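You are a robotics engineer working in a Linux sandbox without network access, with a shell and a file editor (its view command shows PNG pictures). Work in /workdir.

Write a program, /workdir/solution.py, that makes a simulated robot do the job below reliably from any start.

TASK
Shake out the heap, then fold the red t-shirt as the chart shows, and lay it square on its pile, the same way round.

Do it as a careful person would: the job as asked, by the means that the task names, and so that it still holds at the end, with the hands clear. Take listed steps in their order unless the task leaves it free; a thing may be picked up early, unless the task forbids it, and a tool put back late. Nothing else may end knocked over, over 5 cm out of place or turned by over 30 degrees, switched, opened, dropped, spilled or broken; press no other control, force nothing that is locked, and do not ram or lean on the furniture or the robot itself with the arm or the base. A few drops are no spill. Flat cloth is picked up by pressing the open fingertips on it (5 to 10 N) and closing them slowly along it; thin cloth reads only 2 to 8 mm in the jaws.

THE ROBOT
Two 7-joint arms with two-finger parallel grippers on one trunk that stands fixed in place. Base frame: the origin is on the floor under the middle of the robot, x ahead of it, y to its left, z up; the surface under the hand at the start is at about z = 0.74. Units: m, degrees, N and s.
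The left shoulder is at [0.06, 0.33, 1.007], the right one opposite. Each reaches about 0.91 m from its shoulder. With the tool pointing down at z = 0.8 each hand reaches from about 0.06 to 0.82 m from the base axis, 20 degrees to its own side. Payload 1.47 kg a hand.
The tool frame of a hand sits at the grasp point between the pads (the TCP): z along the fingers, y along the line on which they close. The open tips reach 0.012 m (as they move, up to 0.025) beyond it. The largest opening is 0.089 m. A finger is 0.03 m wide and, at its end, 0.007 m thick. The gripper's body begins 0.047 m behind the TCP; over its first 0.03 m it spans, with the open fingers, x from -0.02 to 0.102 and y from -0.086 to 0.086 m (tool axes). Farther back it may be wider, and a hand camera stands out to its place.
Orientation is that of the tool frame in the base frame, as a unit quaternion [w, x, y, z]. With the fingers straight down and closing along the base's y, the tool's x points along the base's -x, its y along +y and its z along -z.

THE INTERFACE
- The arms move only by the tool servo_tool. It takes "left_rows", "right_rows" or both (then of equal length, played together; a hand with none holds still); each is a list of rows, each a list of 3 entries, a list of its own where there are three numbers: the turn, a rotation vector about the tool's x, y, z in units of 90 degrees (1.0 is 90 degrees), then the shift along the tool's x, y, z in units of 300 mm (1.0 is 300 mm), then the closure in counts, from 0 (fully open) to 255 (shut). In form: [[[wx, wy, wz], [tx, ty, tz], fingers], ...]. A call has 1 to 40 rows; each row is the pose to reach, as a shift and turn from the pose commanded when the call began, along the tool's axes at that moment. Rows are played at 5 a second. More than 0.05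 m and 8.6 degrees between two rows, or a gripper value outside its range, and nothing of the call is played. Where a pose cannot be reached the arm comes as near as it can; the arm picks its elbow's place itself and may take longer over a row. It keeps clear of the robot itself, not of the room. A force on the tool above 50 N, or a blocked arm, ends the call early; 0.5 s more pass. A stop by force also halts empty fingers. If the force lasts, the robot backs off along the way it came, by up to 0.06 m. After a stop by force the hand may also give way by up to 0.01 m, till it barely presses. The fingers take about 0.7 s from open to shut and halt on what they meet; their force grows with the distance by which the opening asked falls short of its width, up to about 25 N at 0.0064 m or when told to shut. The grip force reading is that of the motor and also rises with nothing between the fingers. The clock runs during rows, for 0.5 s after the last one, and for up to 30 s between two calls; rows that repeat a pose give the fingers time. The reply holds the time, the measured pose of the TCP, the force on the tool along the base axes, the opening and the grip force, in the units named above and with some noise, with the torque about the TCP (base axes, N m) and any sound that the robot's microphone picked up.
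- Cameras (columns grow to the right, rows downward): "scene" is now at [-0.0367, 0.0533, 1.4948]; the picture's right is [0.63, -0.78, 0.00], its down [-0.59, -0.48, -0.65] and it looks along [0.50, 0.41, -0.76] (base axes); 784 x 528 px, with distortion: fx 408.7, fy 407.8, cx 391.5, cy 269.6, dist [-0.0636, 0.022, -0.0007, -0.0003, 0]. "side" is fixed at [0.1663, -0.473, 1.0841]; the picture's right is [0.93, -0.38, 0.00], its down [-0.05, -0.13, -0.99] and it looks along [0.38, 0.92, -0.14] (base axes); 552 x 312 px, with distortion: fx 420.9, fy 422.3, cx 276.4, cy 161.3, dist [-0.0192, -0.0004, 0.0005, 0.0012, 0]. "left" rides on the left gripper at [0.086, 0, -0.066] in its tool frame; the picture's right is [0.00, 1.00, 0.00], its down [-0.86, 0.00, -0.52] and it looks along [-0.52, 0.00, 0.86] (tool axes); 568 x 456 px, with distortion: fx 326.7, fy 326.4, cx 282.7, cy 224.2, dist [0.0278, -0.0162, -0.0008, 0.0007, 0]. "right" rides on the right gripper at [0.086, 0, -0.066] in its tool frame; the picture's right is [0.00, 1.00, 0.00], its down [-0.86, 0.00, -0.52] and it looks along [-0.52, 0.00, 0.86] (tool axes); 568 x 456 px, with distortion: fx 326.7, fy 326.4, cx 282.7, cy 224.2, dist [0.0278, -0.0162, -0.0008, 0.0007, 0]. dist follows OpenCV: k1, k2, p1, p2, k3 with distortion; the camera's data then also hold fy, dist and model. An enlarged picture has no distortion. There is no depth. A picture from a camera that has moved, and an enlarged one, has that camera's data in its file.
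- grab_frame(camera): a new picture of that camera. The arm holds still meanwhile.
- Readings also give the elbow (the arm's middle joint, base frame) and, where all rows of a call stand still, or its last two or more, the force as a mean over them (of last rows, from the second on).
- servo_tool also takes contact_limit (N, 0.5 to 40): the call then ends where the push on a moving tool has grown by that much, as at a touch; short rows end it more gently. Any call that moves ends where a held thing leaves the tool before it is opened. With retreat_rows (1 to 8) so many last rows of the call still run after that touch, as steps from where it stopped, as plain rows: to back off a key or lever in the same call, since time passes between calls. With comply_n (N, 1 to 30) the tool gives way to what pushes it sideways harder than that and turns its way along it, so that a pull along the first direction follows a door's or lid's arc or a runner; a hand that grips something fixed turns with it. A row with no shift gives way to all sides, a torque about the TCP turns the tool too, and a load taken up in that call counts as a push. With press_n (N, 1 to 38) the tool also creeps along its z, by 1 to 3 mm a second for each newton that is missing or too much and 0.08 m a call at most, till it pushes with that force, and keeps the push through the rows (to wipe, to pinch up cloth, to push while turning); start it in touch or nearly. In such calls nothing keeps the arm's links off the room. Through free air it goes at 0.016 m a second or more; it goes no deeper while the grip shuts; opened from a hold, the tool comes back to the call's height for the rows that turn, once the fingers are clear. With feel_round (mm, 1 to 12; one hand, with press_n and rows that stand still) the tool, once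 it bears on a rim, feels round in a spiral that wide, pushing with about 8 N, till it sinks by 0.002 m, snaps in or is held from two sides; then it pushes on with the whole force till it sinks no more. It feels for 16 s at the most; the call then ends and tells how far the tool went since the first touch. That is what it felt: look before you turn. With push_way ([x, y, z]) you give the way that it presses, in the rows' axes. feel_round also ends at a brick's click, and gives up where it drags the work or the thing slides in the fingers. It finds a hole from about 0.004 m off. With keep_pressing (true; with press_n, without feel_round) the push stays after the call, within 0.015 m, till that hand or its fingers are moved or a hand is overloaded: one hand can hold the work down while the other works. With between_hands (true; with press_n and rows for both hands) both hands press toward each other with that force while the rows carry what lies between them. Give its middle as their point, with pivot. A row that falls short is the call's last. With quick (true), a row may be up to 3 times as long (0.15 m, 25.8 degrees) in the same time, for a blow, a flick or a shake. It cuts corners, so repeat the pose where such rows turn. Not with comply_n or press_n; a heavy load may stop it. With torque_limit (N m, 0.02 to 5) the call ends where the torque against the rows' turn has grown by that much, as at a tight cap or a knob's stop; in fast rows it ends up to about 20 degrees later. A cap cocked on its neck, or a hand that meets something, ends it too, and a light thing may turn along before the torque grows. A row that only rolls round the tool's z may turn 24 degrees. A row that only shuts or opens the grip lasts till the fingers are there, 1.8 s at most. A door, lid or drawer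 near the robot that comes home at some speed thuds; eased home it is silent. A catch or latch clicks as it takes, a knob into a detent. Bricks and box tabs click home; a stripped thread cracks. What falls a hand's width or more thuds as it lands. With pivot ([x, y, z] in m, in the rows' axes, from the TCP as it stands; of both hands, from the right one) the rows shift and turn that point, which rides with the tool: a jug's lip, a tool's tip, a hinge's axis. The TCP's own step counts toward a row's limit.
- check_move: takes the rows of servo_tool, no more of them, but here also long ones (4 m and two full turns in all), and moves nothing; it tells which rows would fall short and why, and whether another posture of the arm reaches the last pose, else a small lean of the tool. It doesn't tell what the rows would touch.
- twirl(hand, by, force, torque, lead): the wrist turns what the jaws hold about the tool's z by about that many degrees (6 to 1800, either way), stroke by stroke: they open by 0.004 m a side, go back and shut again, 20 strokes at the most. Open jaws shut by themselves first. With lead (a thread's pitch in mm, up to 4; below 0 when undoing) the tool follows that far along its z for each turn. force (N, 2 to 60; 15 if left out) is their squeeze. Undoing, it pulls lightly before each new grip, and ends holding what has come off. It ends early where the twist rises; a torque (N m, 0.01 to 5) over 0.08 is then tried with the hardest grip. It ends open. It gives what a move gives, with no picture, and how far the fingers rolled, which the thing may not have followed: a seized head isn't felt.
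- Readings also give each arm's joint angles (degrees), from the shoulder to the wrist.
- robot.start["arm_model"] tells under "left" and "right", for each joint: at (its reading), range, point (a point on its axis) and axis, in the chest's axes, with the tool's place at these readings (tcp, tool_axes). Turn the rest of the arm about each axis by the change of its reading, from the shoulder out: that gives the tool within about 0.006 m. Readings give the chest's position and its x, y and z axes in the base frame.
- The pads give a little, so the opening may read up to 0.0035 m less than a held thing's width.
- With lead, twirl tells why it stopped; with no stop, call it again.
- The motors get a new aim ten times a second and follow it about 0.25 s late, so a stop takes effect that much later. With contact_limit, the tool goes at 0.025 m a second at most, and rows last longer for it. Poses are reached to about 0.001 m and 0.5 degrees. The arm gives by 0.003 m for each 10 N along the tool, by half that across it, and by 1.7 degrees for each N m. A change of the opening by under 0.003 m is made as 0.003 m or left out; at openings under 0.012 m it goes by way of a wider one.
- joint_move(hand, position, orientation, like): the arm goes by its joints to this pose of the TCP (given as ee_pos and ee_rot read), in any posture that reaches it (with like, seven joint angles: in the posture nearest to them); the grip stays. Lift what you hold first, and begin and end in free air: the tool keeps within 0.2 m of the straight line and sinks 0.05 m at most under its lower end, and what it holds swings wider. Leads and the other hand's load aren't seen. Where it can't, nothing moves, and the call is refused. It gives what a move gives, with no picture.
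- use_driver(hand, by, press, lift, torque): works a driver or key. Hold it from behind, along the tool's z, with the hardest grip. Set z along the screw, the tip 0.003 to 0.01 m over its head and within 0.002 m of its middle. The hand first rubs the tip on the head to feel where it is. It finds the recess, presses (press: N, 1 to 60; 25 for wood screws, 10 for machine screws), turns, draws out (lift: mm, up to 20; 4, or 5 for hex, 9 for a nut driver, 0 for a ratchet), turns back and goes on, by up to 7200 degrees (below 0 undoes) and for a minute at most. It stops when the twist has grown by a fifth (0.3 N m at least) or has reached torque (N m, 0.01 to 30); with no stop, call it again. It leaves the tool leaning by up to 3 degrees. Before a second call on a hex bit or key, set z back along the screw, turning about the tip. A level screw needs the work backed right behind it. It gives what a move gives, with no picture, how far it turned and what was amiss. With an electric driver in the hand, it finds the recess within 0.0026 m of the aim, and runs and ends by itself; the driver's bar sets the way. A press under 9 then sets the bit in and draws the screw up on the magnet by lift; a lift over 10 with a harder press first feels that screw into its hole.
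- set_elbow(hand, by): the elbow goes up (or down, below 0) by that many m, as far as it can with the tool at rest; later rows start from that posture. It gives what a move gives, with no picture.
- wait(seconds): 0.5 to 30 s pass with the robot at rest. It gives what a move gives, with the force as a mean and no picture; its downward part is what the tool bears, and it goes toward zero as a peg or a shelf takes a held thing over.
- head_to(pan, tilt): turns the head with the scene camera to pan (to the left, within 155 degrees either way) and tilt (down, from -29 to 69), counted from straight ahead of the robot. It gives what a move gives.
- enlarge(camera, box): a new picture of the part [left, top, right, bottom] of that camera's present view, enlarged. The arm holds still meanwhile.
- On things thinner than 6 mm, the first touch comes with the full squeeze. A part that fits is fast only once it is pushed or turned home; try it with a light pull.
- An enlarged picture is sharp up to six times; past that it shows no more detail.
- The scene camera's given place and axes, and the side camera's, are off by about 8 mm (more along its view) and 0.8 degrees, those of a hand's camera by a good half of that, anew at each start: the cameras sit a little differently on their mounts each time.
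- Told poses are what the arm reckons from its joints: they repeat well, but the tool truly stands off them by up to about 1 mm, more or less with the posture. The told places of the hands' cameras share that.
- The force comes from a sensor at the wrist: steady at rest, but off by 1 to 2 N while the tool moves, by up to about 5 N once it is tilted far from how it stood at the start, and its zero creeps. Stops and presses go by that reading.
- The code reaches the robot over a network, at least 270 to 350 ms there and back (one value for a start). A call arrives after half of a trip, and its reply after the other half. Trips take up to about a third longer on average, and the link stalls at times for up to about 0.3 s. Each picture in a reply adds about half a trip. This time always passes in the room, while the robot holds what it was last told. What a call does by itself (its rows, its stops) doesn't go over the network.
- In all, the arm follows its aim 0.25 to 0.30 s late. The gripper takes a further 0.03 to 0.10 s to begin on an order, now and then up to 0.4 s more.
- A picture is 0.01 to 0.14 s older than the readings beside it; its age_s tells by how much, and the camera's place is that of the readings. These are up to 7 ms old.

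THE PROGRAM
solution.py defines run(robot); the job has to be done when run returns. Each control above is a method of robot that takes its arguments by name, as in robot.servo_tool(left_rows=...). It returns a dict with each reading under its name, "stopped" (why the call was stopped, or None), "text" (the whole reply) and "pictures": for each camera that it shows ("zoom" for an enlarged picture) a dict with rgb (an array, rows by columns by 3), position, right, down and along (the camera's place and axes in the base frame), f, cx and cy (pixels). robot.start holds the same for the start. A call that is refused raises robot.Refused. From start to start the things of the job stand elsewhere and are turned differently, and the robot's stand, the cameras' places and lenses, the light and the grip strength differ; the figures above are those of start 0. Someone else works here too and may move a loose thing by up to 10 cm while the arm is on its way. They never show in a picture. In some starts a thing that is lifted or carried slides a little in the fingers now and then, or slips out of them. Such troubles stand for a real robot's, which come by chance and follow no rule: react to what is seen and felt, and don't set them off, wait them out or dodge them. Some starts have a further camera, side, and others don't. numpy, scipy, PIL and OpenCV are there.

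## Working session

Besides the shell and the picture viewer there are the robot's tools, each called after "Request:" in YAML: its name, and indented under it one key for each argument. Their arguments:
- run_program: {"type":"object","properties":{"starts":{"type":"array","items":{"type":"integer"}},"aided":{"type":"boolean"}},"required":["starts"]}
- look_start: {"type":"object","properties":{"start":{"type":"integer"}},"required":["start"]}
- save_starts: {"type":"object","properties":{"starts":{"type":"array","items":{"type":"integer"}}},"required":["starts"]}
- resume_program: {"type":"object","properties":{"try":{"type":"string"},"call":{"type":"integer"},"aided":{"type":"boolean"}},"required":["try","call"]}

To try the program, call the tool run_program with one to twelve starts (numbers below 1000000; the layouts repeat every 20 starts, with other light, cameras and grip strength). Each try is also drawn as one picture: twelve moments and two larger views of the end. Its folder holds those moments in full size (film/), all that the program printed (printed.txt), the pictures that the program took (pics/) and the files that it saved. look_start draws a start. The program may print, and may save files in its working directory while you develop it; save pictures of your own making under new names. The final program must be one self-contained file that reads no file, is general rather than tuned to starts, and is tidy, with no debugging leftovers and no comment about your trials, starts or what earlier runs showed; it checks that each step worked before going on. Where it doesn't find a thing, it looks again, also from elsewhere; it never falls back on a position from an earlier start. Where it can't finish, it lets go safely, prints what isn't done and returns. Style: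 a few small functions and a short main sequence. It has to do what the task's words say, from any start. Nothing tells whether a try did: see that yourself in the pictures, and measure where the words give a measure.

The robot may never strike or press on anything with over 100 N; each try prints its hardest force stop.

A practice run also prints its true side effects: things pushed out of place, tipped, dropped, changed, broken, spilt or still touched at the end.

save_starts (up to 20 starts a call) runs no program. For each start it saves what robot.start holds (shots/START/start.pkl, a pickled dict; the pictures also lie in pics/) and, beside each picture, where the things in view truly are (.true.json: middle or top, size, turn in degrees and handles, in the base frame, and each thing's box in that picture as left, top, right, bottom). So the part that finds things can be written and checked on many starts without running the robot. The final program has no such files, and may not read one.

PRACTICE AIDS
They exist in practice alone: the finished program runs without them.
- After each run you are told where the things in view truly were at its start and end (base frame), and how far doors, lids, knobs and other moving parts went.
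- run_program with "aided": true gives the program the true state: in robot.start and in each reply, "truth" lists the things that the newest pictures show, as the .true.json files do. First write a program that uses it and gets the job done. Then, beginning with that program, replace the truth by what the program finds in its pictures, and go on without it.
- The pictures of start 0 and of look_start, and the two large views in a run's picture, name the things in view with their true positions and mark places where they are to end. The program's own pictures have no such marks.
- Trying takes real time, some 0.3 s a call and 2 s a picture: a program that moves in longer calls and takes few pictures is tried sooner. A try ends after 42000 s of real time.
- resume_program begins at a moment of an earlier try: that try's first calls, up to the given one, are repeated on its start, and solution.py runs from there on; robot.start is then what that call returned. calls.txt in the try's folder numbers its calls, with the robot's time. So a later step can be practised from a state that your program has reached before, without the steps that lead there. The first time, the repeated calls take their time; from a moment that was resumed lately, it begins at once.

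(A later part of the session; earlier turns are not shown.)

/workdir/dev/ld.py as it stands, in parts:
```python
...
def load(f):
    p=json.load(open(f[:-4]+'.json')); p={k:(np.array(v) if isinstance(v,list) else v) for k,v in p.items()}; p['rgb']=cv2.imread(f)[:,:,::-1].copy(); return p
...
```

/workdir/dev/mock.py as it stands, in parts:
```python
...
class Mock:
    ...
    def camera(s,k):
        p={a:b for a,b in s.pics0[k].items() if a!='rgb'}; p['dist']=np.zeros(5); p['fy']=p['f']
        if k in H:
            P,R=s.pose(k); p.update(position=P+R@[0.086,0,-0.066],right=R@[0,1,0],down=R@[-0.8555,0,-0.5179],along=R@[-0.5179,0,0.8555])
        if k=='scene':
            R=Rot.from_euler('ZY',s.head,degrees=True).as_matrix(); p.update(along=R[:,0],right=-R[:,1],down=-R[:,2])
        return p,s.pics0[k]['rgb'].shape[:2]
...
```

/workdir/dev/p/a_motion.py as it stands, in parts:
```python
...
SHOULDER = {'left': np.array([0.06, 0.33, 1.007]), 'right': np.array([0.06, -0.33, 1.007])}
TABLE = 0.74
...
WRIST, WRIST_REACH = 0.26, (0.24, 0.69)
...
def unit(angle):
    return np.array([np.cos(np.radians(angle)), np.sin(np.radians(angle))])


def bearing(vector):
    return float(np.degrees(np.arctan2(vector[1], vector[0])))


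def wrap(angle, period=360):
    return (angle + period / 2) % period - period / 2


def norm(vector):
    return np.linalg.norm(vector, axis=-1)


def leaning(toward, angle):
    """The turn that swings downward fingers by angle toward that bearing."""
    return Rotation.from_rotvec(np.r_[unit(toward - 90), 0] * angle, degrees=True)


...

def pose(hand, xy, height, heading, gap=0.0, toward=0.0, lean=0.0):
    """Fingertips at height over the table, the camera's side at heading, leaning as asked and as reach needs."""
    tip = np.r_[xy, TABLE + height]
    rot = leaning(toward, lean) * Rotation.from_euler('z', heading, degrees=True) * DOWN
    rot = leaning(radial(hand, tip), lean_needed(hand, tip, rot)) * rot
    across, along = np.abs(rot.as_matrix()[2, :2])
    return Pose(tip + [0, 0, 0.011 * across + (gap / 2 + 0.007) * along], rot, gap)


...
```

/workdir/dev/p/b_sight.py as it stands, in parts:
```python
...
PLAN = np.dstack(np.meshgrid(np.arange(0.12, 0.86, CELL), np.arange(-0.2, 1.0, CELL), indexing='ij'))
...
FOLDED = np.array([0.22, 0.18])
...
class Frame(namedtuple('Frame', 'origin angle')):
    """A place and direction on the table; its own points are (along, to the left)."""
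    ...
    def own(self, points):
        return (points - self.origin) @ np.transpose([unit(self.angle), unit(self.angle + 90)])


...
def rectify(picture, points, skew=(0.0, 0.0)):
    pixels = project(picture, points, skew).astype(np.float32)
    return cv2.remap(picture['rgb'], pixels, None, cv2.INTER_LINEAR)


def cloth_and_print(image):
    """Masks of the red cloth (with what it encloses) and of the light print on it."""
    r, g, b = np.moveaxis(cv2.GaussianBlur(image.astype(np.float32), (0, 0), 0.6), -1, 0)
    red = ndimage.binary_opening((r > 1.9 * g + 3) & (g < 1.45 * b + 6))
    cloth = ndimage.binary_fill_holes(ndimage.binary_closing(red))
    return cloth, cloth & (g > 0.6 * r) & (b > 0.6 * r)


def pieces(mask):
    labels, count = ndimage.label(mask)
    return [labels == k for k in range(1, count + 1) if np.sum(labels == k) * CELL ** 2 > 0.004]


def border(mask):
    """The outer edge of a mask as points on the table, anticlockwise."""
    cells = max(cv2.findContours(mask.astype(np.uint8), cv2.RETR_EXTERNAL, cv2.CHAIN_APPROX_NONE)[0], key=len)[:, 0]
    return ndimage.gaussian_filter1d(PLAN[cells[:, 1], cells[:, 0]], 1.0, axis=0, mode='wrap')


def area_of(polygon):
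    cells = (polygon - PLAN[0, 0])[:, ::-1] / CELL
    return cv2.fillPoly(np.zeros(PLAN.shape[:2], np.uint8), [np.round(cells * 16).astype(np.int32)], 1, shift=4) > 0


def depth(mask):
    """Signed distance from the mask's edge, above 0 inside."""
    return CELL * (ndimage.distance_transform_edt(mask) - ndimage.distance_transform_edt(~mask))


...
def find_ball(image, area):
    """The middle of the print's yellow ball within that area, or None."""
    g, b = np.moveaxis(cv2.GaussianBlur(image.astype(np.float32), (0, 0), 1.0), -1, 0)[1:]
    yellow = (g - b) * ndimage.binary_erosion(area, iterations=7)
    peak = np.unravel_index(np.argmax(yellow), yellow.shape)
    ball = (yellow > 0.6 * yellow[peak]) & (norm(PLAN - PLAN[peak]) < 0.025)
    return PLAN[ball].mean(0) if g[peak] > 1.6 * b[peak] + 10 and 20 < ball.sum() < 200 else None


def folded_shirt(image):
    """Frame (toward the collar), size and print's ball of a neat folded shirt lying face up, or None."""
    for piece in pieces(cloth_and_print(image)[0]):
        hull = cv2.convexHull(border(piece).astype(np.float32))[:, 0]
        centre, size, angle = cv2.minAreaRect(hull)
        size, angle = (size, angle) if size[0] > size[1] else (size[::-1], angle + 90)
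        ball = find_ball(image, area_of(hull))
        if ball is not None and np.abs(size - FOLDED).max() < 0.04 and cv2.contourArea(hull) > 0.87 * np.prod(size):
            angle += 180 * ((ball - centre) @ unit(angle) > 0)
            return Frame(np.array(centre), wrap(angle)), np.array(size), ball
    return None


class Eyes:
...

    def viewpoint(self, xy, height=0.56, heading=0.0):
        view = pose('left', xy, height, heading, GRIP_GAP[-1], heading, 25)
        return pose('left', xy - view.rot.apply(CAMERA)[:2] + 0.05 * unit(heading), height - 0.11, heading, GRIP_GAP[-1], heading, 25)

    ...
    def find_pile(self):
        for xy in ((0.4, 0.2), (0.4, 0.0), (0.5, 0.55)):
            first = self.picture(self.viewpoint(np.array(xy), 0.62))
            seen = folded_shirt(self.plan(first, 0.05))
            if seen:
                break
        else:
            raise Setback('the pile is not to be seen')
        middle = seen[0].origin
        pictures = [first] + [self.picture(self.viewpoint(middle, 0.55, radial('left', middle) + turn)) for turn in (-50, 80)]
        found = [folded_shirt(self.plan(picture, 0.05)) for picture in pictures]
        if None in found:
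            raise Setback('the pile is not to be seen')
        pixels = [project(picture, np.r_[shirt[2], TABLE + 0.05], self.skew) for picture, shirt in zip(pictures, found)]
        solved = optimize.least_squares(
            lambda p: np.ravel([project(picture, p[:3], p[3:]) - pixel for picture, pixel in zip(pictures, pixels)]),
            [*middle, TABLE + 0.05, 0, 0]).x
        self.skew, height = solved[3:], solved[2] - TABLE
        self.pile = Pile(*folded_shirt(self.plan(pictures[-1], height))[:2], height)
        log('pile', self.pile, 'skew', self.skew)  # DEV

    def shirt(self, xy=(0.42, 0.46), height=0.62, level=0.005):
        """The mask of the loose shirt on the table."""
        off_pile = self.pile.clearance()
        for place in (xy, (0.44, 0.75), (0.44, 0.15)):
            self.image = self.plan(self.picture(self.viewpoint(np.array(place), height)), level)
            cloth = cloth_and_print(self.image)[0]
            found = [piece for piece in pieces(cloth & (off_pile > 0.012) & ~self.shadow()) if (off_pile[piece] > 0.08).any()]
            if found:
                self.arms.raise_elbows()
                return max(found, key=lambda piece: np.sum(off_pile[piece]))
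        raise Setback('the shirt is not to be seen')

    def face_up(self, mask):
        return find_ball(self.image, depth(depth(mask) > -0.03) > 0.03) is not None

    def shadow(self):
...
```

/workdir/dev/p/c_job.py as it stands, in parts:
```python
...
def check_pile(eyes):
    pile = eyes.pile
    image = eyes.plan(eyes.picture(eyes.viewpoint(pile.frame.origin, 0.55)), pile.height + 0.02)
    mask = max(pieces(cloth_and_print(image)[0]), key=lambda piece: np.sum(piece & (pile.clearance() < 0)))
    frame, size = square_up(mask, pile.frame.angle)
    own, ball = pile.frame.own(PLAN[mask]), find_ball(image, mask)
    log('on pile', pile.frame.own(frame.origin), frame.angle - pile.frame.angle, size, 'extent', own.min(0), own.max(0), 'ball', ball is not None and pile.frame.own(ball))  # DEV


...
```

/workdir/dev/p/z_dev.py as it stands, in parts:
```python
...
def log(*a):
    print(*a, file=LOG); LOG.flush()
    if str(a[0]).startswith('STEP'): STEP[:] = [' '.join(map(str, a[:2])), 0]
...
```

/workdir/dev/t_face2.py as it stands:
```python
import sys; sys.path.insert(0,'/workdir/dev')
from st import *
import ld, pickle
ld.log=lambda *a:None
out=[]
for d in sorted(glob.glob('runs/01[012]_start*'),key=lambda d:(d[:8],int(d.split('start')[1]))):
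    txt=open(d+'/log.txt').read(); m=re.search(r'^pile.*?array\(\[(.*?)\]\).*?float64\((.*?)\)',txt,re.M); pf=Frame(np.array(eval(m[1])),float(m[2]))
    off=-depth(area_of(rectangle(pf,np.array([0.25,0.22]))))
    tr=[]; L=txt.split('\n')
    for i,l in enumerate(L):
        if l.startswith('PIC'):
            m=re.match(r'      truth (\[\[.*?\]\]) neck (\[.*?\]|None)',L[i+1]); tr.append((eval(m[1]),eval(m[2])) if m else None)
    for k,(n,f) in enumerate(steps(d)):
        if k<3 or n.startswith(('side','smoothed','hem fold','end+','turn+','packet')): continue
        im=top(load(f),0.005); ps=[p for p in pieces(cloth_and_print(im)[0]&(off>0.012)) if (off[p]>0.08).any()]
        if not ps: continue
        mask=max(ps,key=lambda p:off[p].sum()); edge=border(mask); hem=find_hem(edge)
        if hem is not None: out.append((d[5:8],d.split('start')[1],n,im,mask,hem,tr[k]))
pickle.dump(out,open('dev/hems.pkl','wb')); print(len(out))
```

View /workdir/dev/m1.png

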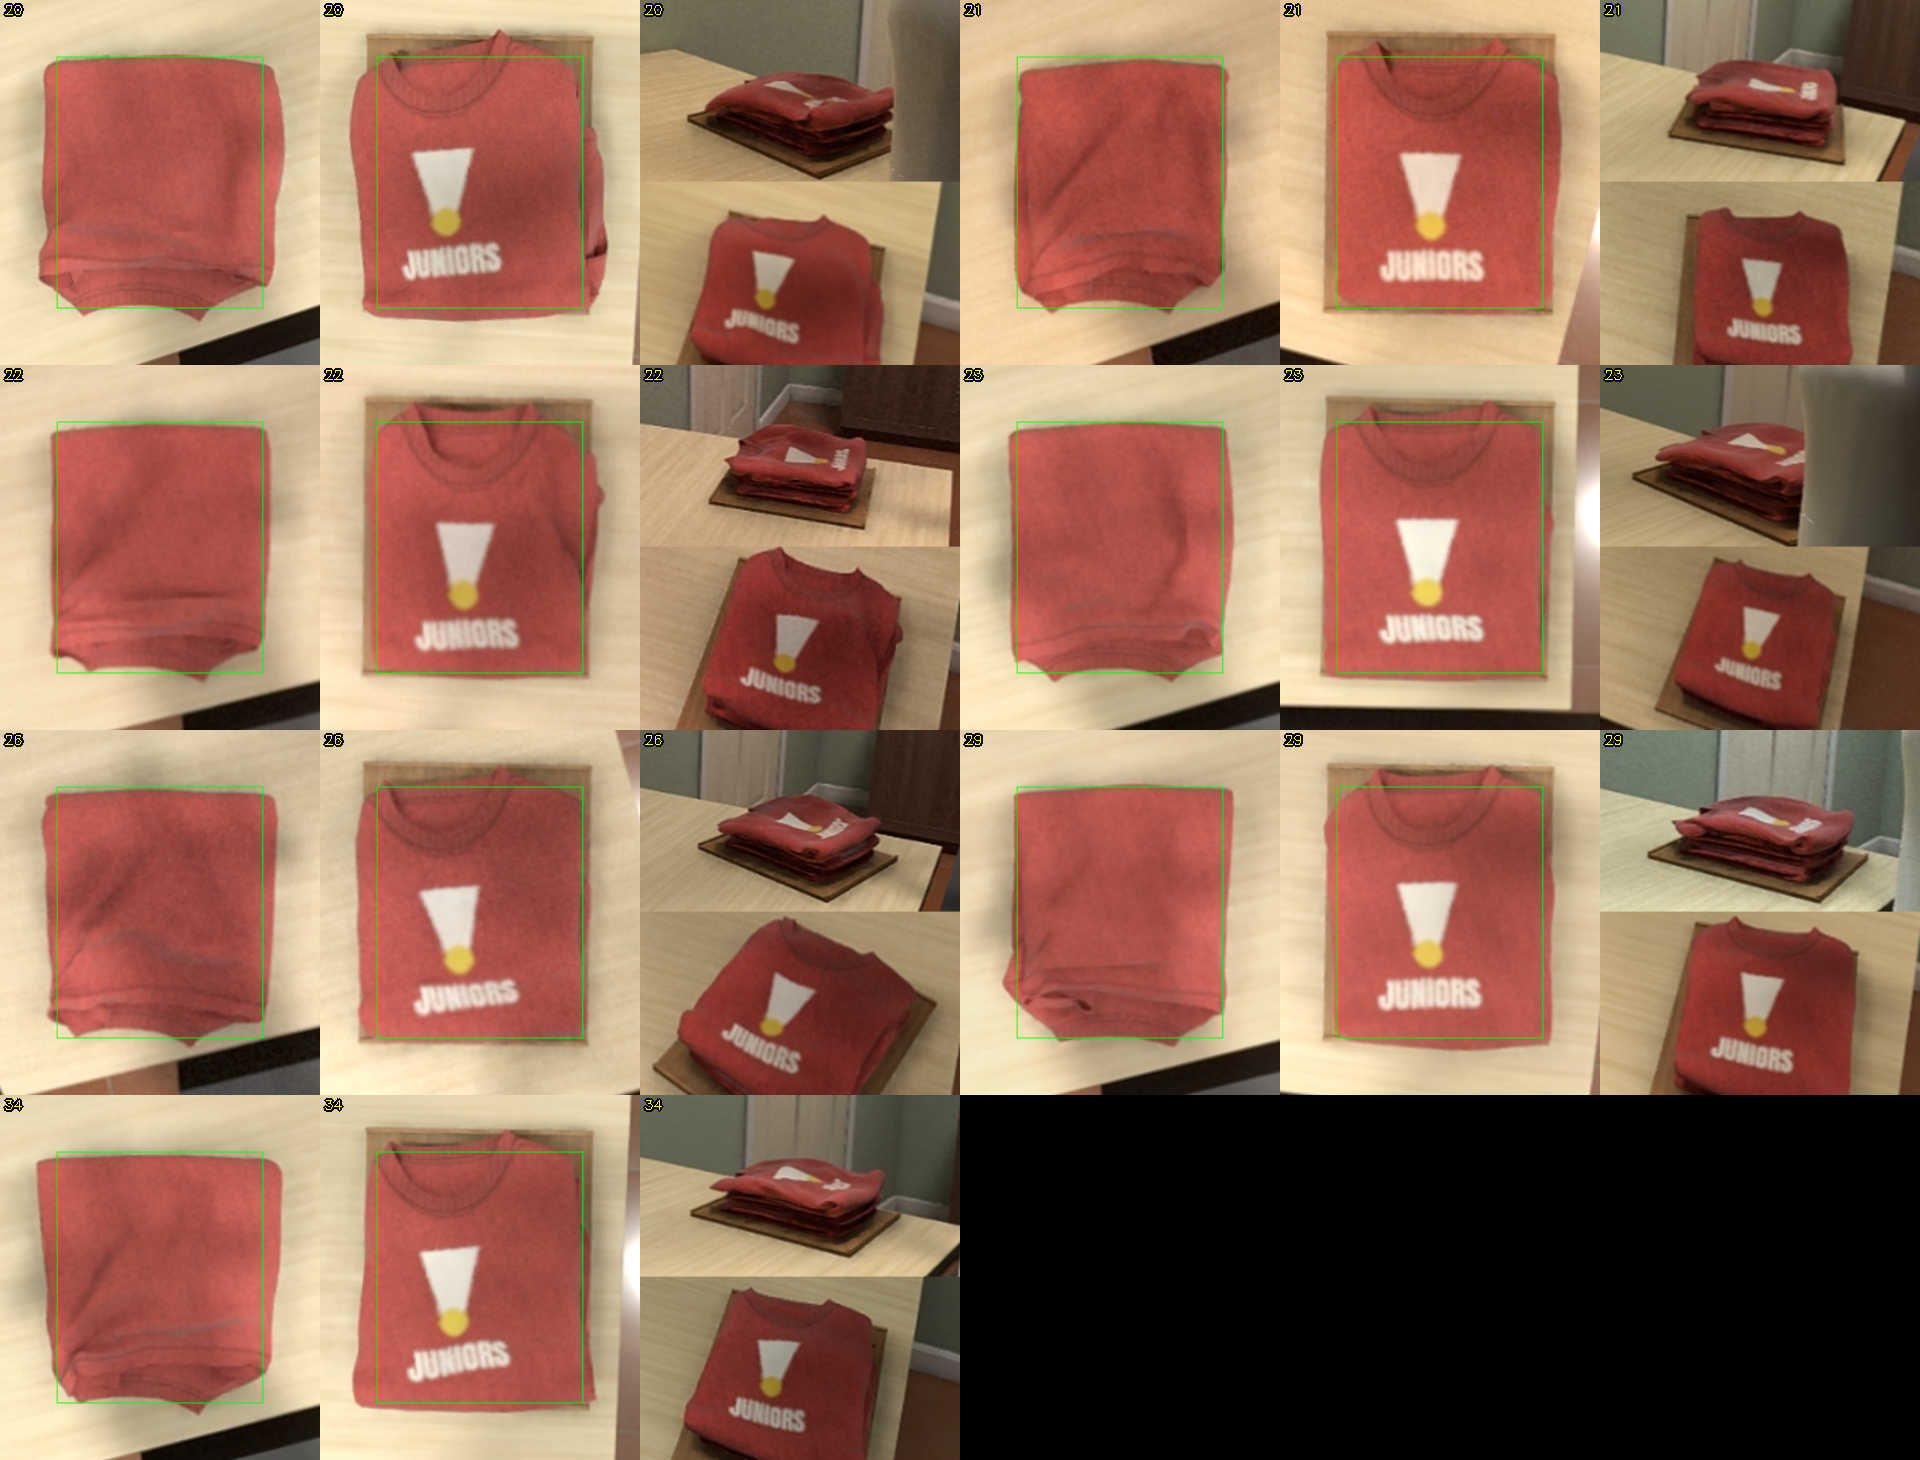

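```bash
cd /workdir && python3 - <<'EOF'
import re
def sub(f,a,b,n=1):
    s=open(f).read(); assert s.count(a)>=1,(f,a); open(f,'w').write(s.replace(a,b) if n==0 else s.replace(a,b,n))
A,B,C='dev/p/a_motion.py','dev/p/b_sight.py','dev/p/c_job.py'
sub(A,'''def pose(hand, xy, height, heading, gap=0.0, toward=0.0, lean=0.0):
''','''def clear_of_left_arm(tip, rot):
    """Leans the right hand so that its wrist keeps off the left arm's foot."""
    to_foot = SHOULDER['left'] - tip + rot.apply([0, 0, WRIST])
    room = norm([*to_foot[:2], min(to_foot[2] + 0.2, 0)])
    return leaning(bearing(to_foot), np.degrees(max(0.2 - room, 0) / WRIST)) * rot


def pose(hand, xy, height, heading, gap=0.0, toward=0.0, lean=0.0):
''')
sub(A,'''    across, along = np.abs(rot.as_matrix()[2, :2])
''','''    if hand == 'right':
        rot = clear_of_left_arm(tip, rot)
    across, along = np.abs(rot.as_matrix()[2, :2])
''')
s=open(B).read()
a=s.index('def folded_shirt'); b=s.index('    def viewpoint')
s=s[:a]+'''def folded_shirt(image, near):
    """Frame (toward the collar), size and print's ball of the nearest neat folded shirt lying face up, or None."""
    for piece in sorted(pieces(cloth_and_print(image)[0]), key=lambda piece: norm(PLAN[piece].mean(0) - near)):
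        hull = cv2.convexHull(border(piece).astype(np.float32))[:, 0]
        centre, size, angle = cv2.minAreaRect(hull)
        size, angle = (size, angle) if size[0] > size[1] else (size[::-1], angle + 90)
        ball = find_ball(image, area_of(hull))
        if ball is not None and np.abs(size - FOLDED).max() < 0.04 and cv2.contourArea(hull) > 0.87 * np.prod(size):
            angle += 180 * ((ball - centre) @ unit(angle) > 0)
            return Frame(np.array(centre), wrap(angle)), np.array(size), ball
    return None


class Eyes:
    """Looks down with the left hand's camera."""

    def __init__(self, arms):
        self.arms, self.skew, self.pile, self.image = arms, (0.0, 0.0), None, None

    def plan(self, picture, height):
        return rectify(picture, np.dstack([PLAN, np.full(PLAN.shape[:2], TABLE + height)]), self.skew)

'''+s[b:]
s=s.replace("folded_shirt(self.plan(first, 0.05))","folded_shirt(self.plan(first, 0.05), self.pile.frame.origin if self.pile else xy)")
s=s.replace("folded_shirt(self.plan(picture, 0.05))","folded_shirt(self.plan(picture, 0.05), middle)").replace("folded_shirt(self.plan(pictures[-1], height))","folded_shirt(self.plan(pictures[-1], height), middle)")
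s=s.replace('''def cloth_and_print(image):
    """Masks of the red cloth (with what it encloses) and of the light print on it."""
    r, g, b = np.moveaxis(cv2.GaussianBlur(image.astype(np.float32), (0, 0), 0.6), -1, 0)
    red = ndimage.binary_opening((r > 1.9 * g + 3) & (g < 1.45 * b + 6))
    cloth = ndimage.binary_fill_holes(ndimage.binary_closing(red))
    return cloth, cloth & (g > 0.6 * r) & (b > 0.6 * r)
''','''def colours(image, blur=0.6):
    return np.moveaxis(cv2.GaussianBlur(image.astype(np.float32), (0, 0), blur), -1, 0)


def red_cloth(image):
    """The mask of the red cloth with the print that it encloses."""
    r, g, b = colours(image)
    red = ndimage.binary_opening((r > 1.9 * g + 3) & (g < 1.45 * b + 6))
    return ndimage.binary_fill_holes(ndimage.binary_closing(red))
''')
s=s.replace("cloth_and_print(image)[0]","red_cloth(image)").replace("cloth_and_print(self.image)[0]","red_cloth(self.image)")
s=s.replace("g, b = np.moveaxis(cv2.GaussianBlur(image.astype(np.float32), (0, 0), 1.0), -1, 0)[1:]","g, b = colours(image, 1.0)[1:]")
s=s.replace('''    def face_up(self, mask):
        return find_ball(self.image, depth(depth(mask) > -0.03) > 0.03) is not None
''','''    def face_up(self, mask, hem):
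        """Whether the part of the print that shows nearest the hem is its broad lettering."""
        r, g, b = colours(self.image)
        light = (g > 0.55 * r) & (b > 0.5 * r) & (depth(depth(mask) > -0.03) > 0.036)
        across, up = Frame(np.mean(hem, 0), bearing(hem[1] - hem[0])).own(PLAN[ndimage.binary_opening(light)]).T
        across, up = across[np.abs(across) < 0.08], up[np.abs(across) < 0.08]
        log('  print', len(up), len(up) and np.ptp(across[up < up.min() + 0.025]).round(3))  # DEV
        return len(up) > 20 and np.ptp(across[up < up.min() + 0.025]) > 0.06
''')
open(B,'w').write(s)
EOF
sed -i 's/cloth_and_print(im)\[0\]/red_cloth(im)/' dev/t_face2.py dev/t_step.py dev/t_face.py
cat > dev/t_face3.py <<'EOF'
import sys; sys.path.insert(0,'/workdir/dev')
from st import *
import pickle, ld
rec=[]; ld.log=lambda *a: rec.append(a[1:])
D=pickle.load(open('dev/hems.pkl','rb')); out={0:[],1:[]}
for run,s,n,im,mask,hem,tr in D:
    c=np.array(tr[0])[:,:2]; up=int(np.sum(c[:,0]*np.roll(c[:,1],-1)-c[:,1]*np.roll(c[:,0],-1))>0)
    e=Eyes(None); e.image=im; f=e.face_up(mask,hem); out[up].append((round(rec[-1][1]*1000),rec[-1][0]))
    if f!=up: print('wrong',run,s,n,up,rec[-1])
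for k in out: print(k,sorted(out[k]))
EOF
python3 dev/t_face3.py
```

```text
wrong 010 4 hem, swap False+0 1 (0, 0)
wrong 011 2 cross+0 1 (0, 0)
wrong 011 3 cross+0 1 (0, 0)
wrong 011 8 cross+0 1 (0, 0)
wrong 011 9 lay0+0 1 (768, np.float64(0.036))
wrong 011 9 cross+0 1 (0, 0)
wrong 011 13 cross+0 1 (0, 0)
0 [(0, 0), (0, 0), (0, 0), (0, 0), (0, 0), (0, 0), (0, 0), (0, 0), (0, 0), (0, 0), (0, 0), (0, 0), (0, 0), (0, 0), (0, 0), (0, 0), (0, 0), (0, 0), (0, 0), (0, 0), (0, 0), (0, 0), (0, 0), (0, 0), (0, 0), (0, 0), (0, 0), (0, 0), (0, 0), (0, 0), (0, 0), (0, 0), (0, 0), (0, 0), (0, 0), (0, 0), (0, 0), (0, 0), (6, 8), (29, 112), (32, 129), (48, 483), (49, 305), (50, 306), (51, 19), (51, 297), (51, 389), (51, 432), (52, 294), (53, 106), (53, 108), (53, 231), (53, 267), (54, 40), (54, 275)]
1 [(0, 0), (0, 0), (0, 0), (0, 0), (0, 0), (0, 0), (36, 768), (61, 518), (74, 342), (74, 567), (85, 560), (86, 910), (87, 552), (87, 811), (87, 1005), (87, 1008), (88, 595), (88, 651), (88, 1094), (89, 551), (89, 556), (89, 602), (89, 657), (89, 834), (89, 902), (90, 519), (90, 546), (90, 580), (90, 591), (90, 603), (90, 858), (90, 885), (90, 898), (90, 1146), (90, 1147), (90, 1230), (91, 583), (91, 599), (91, 600), (91, 605), (91, 646), (91, 842), (91, 898), (92, 596), (92, 614), (92, 620), (92, 701), (93, 651), (93, 663), (94, 421), (94, 669)]
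```

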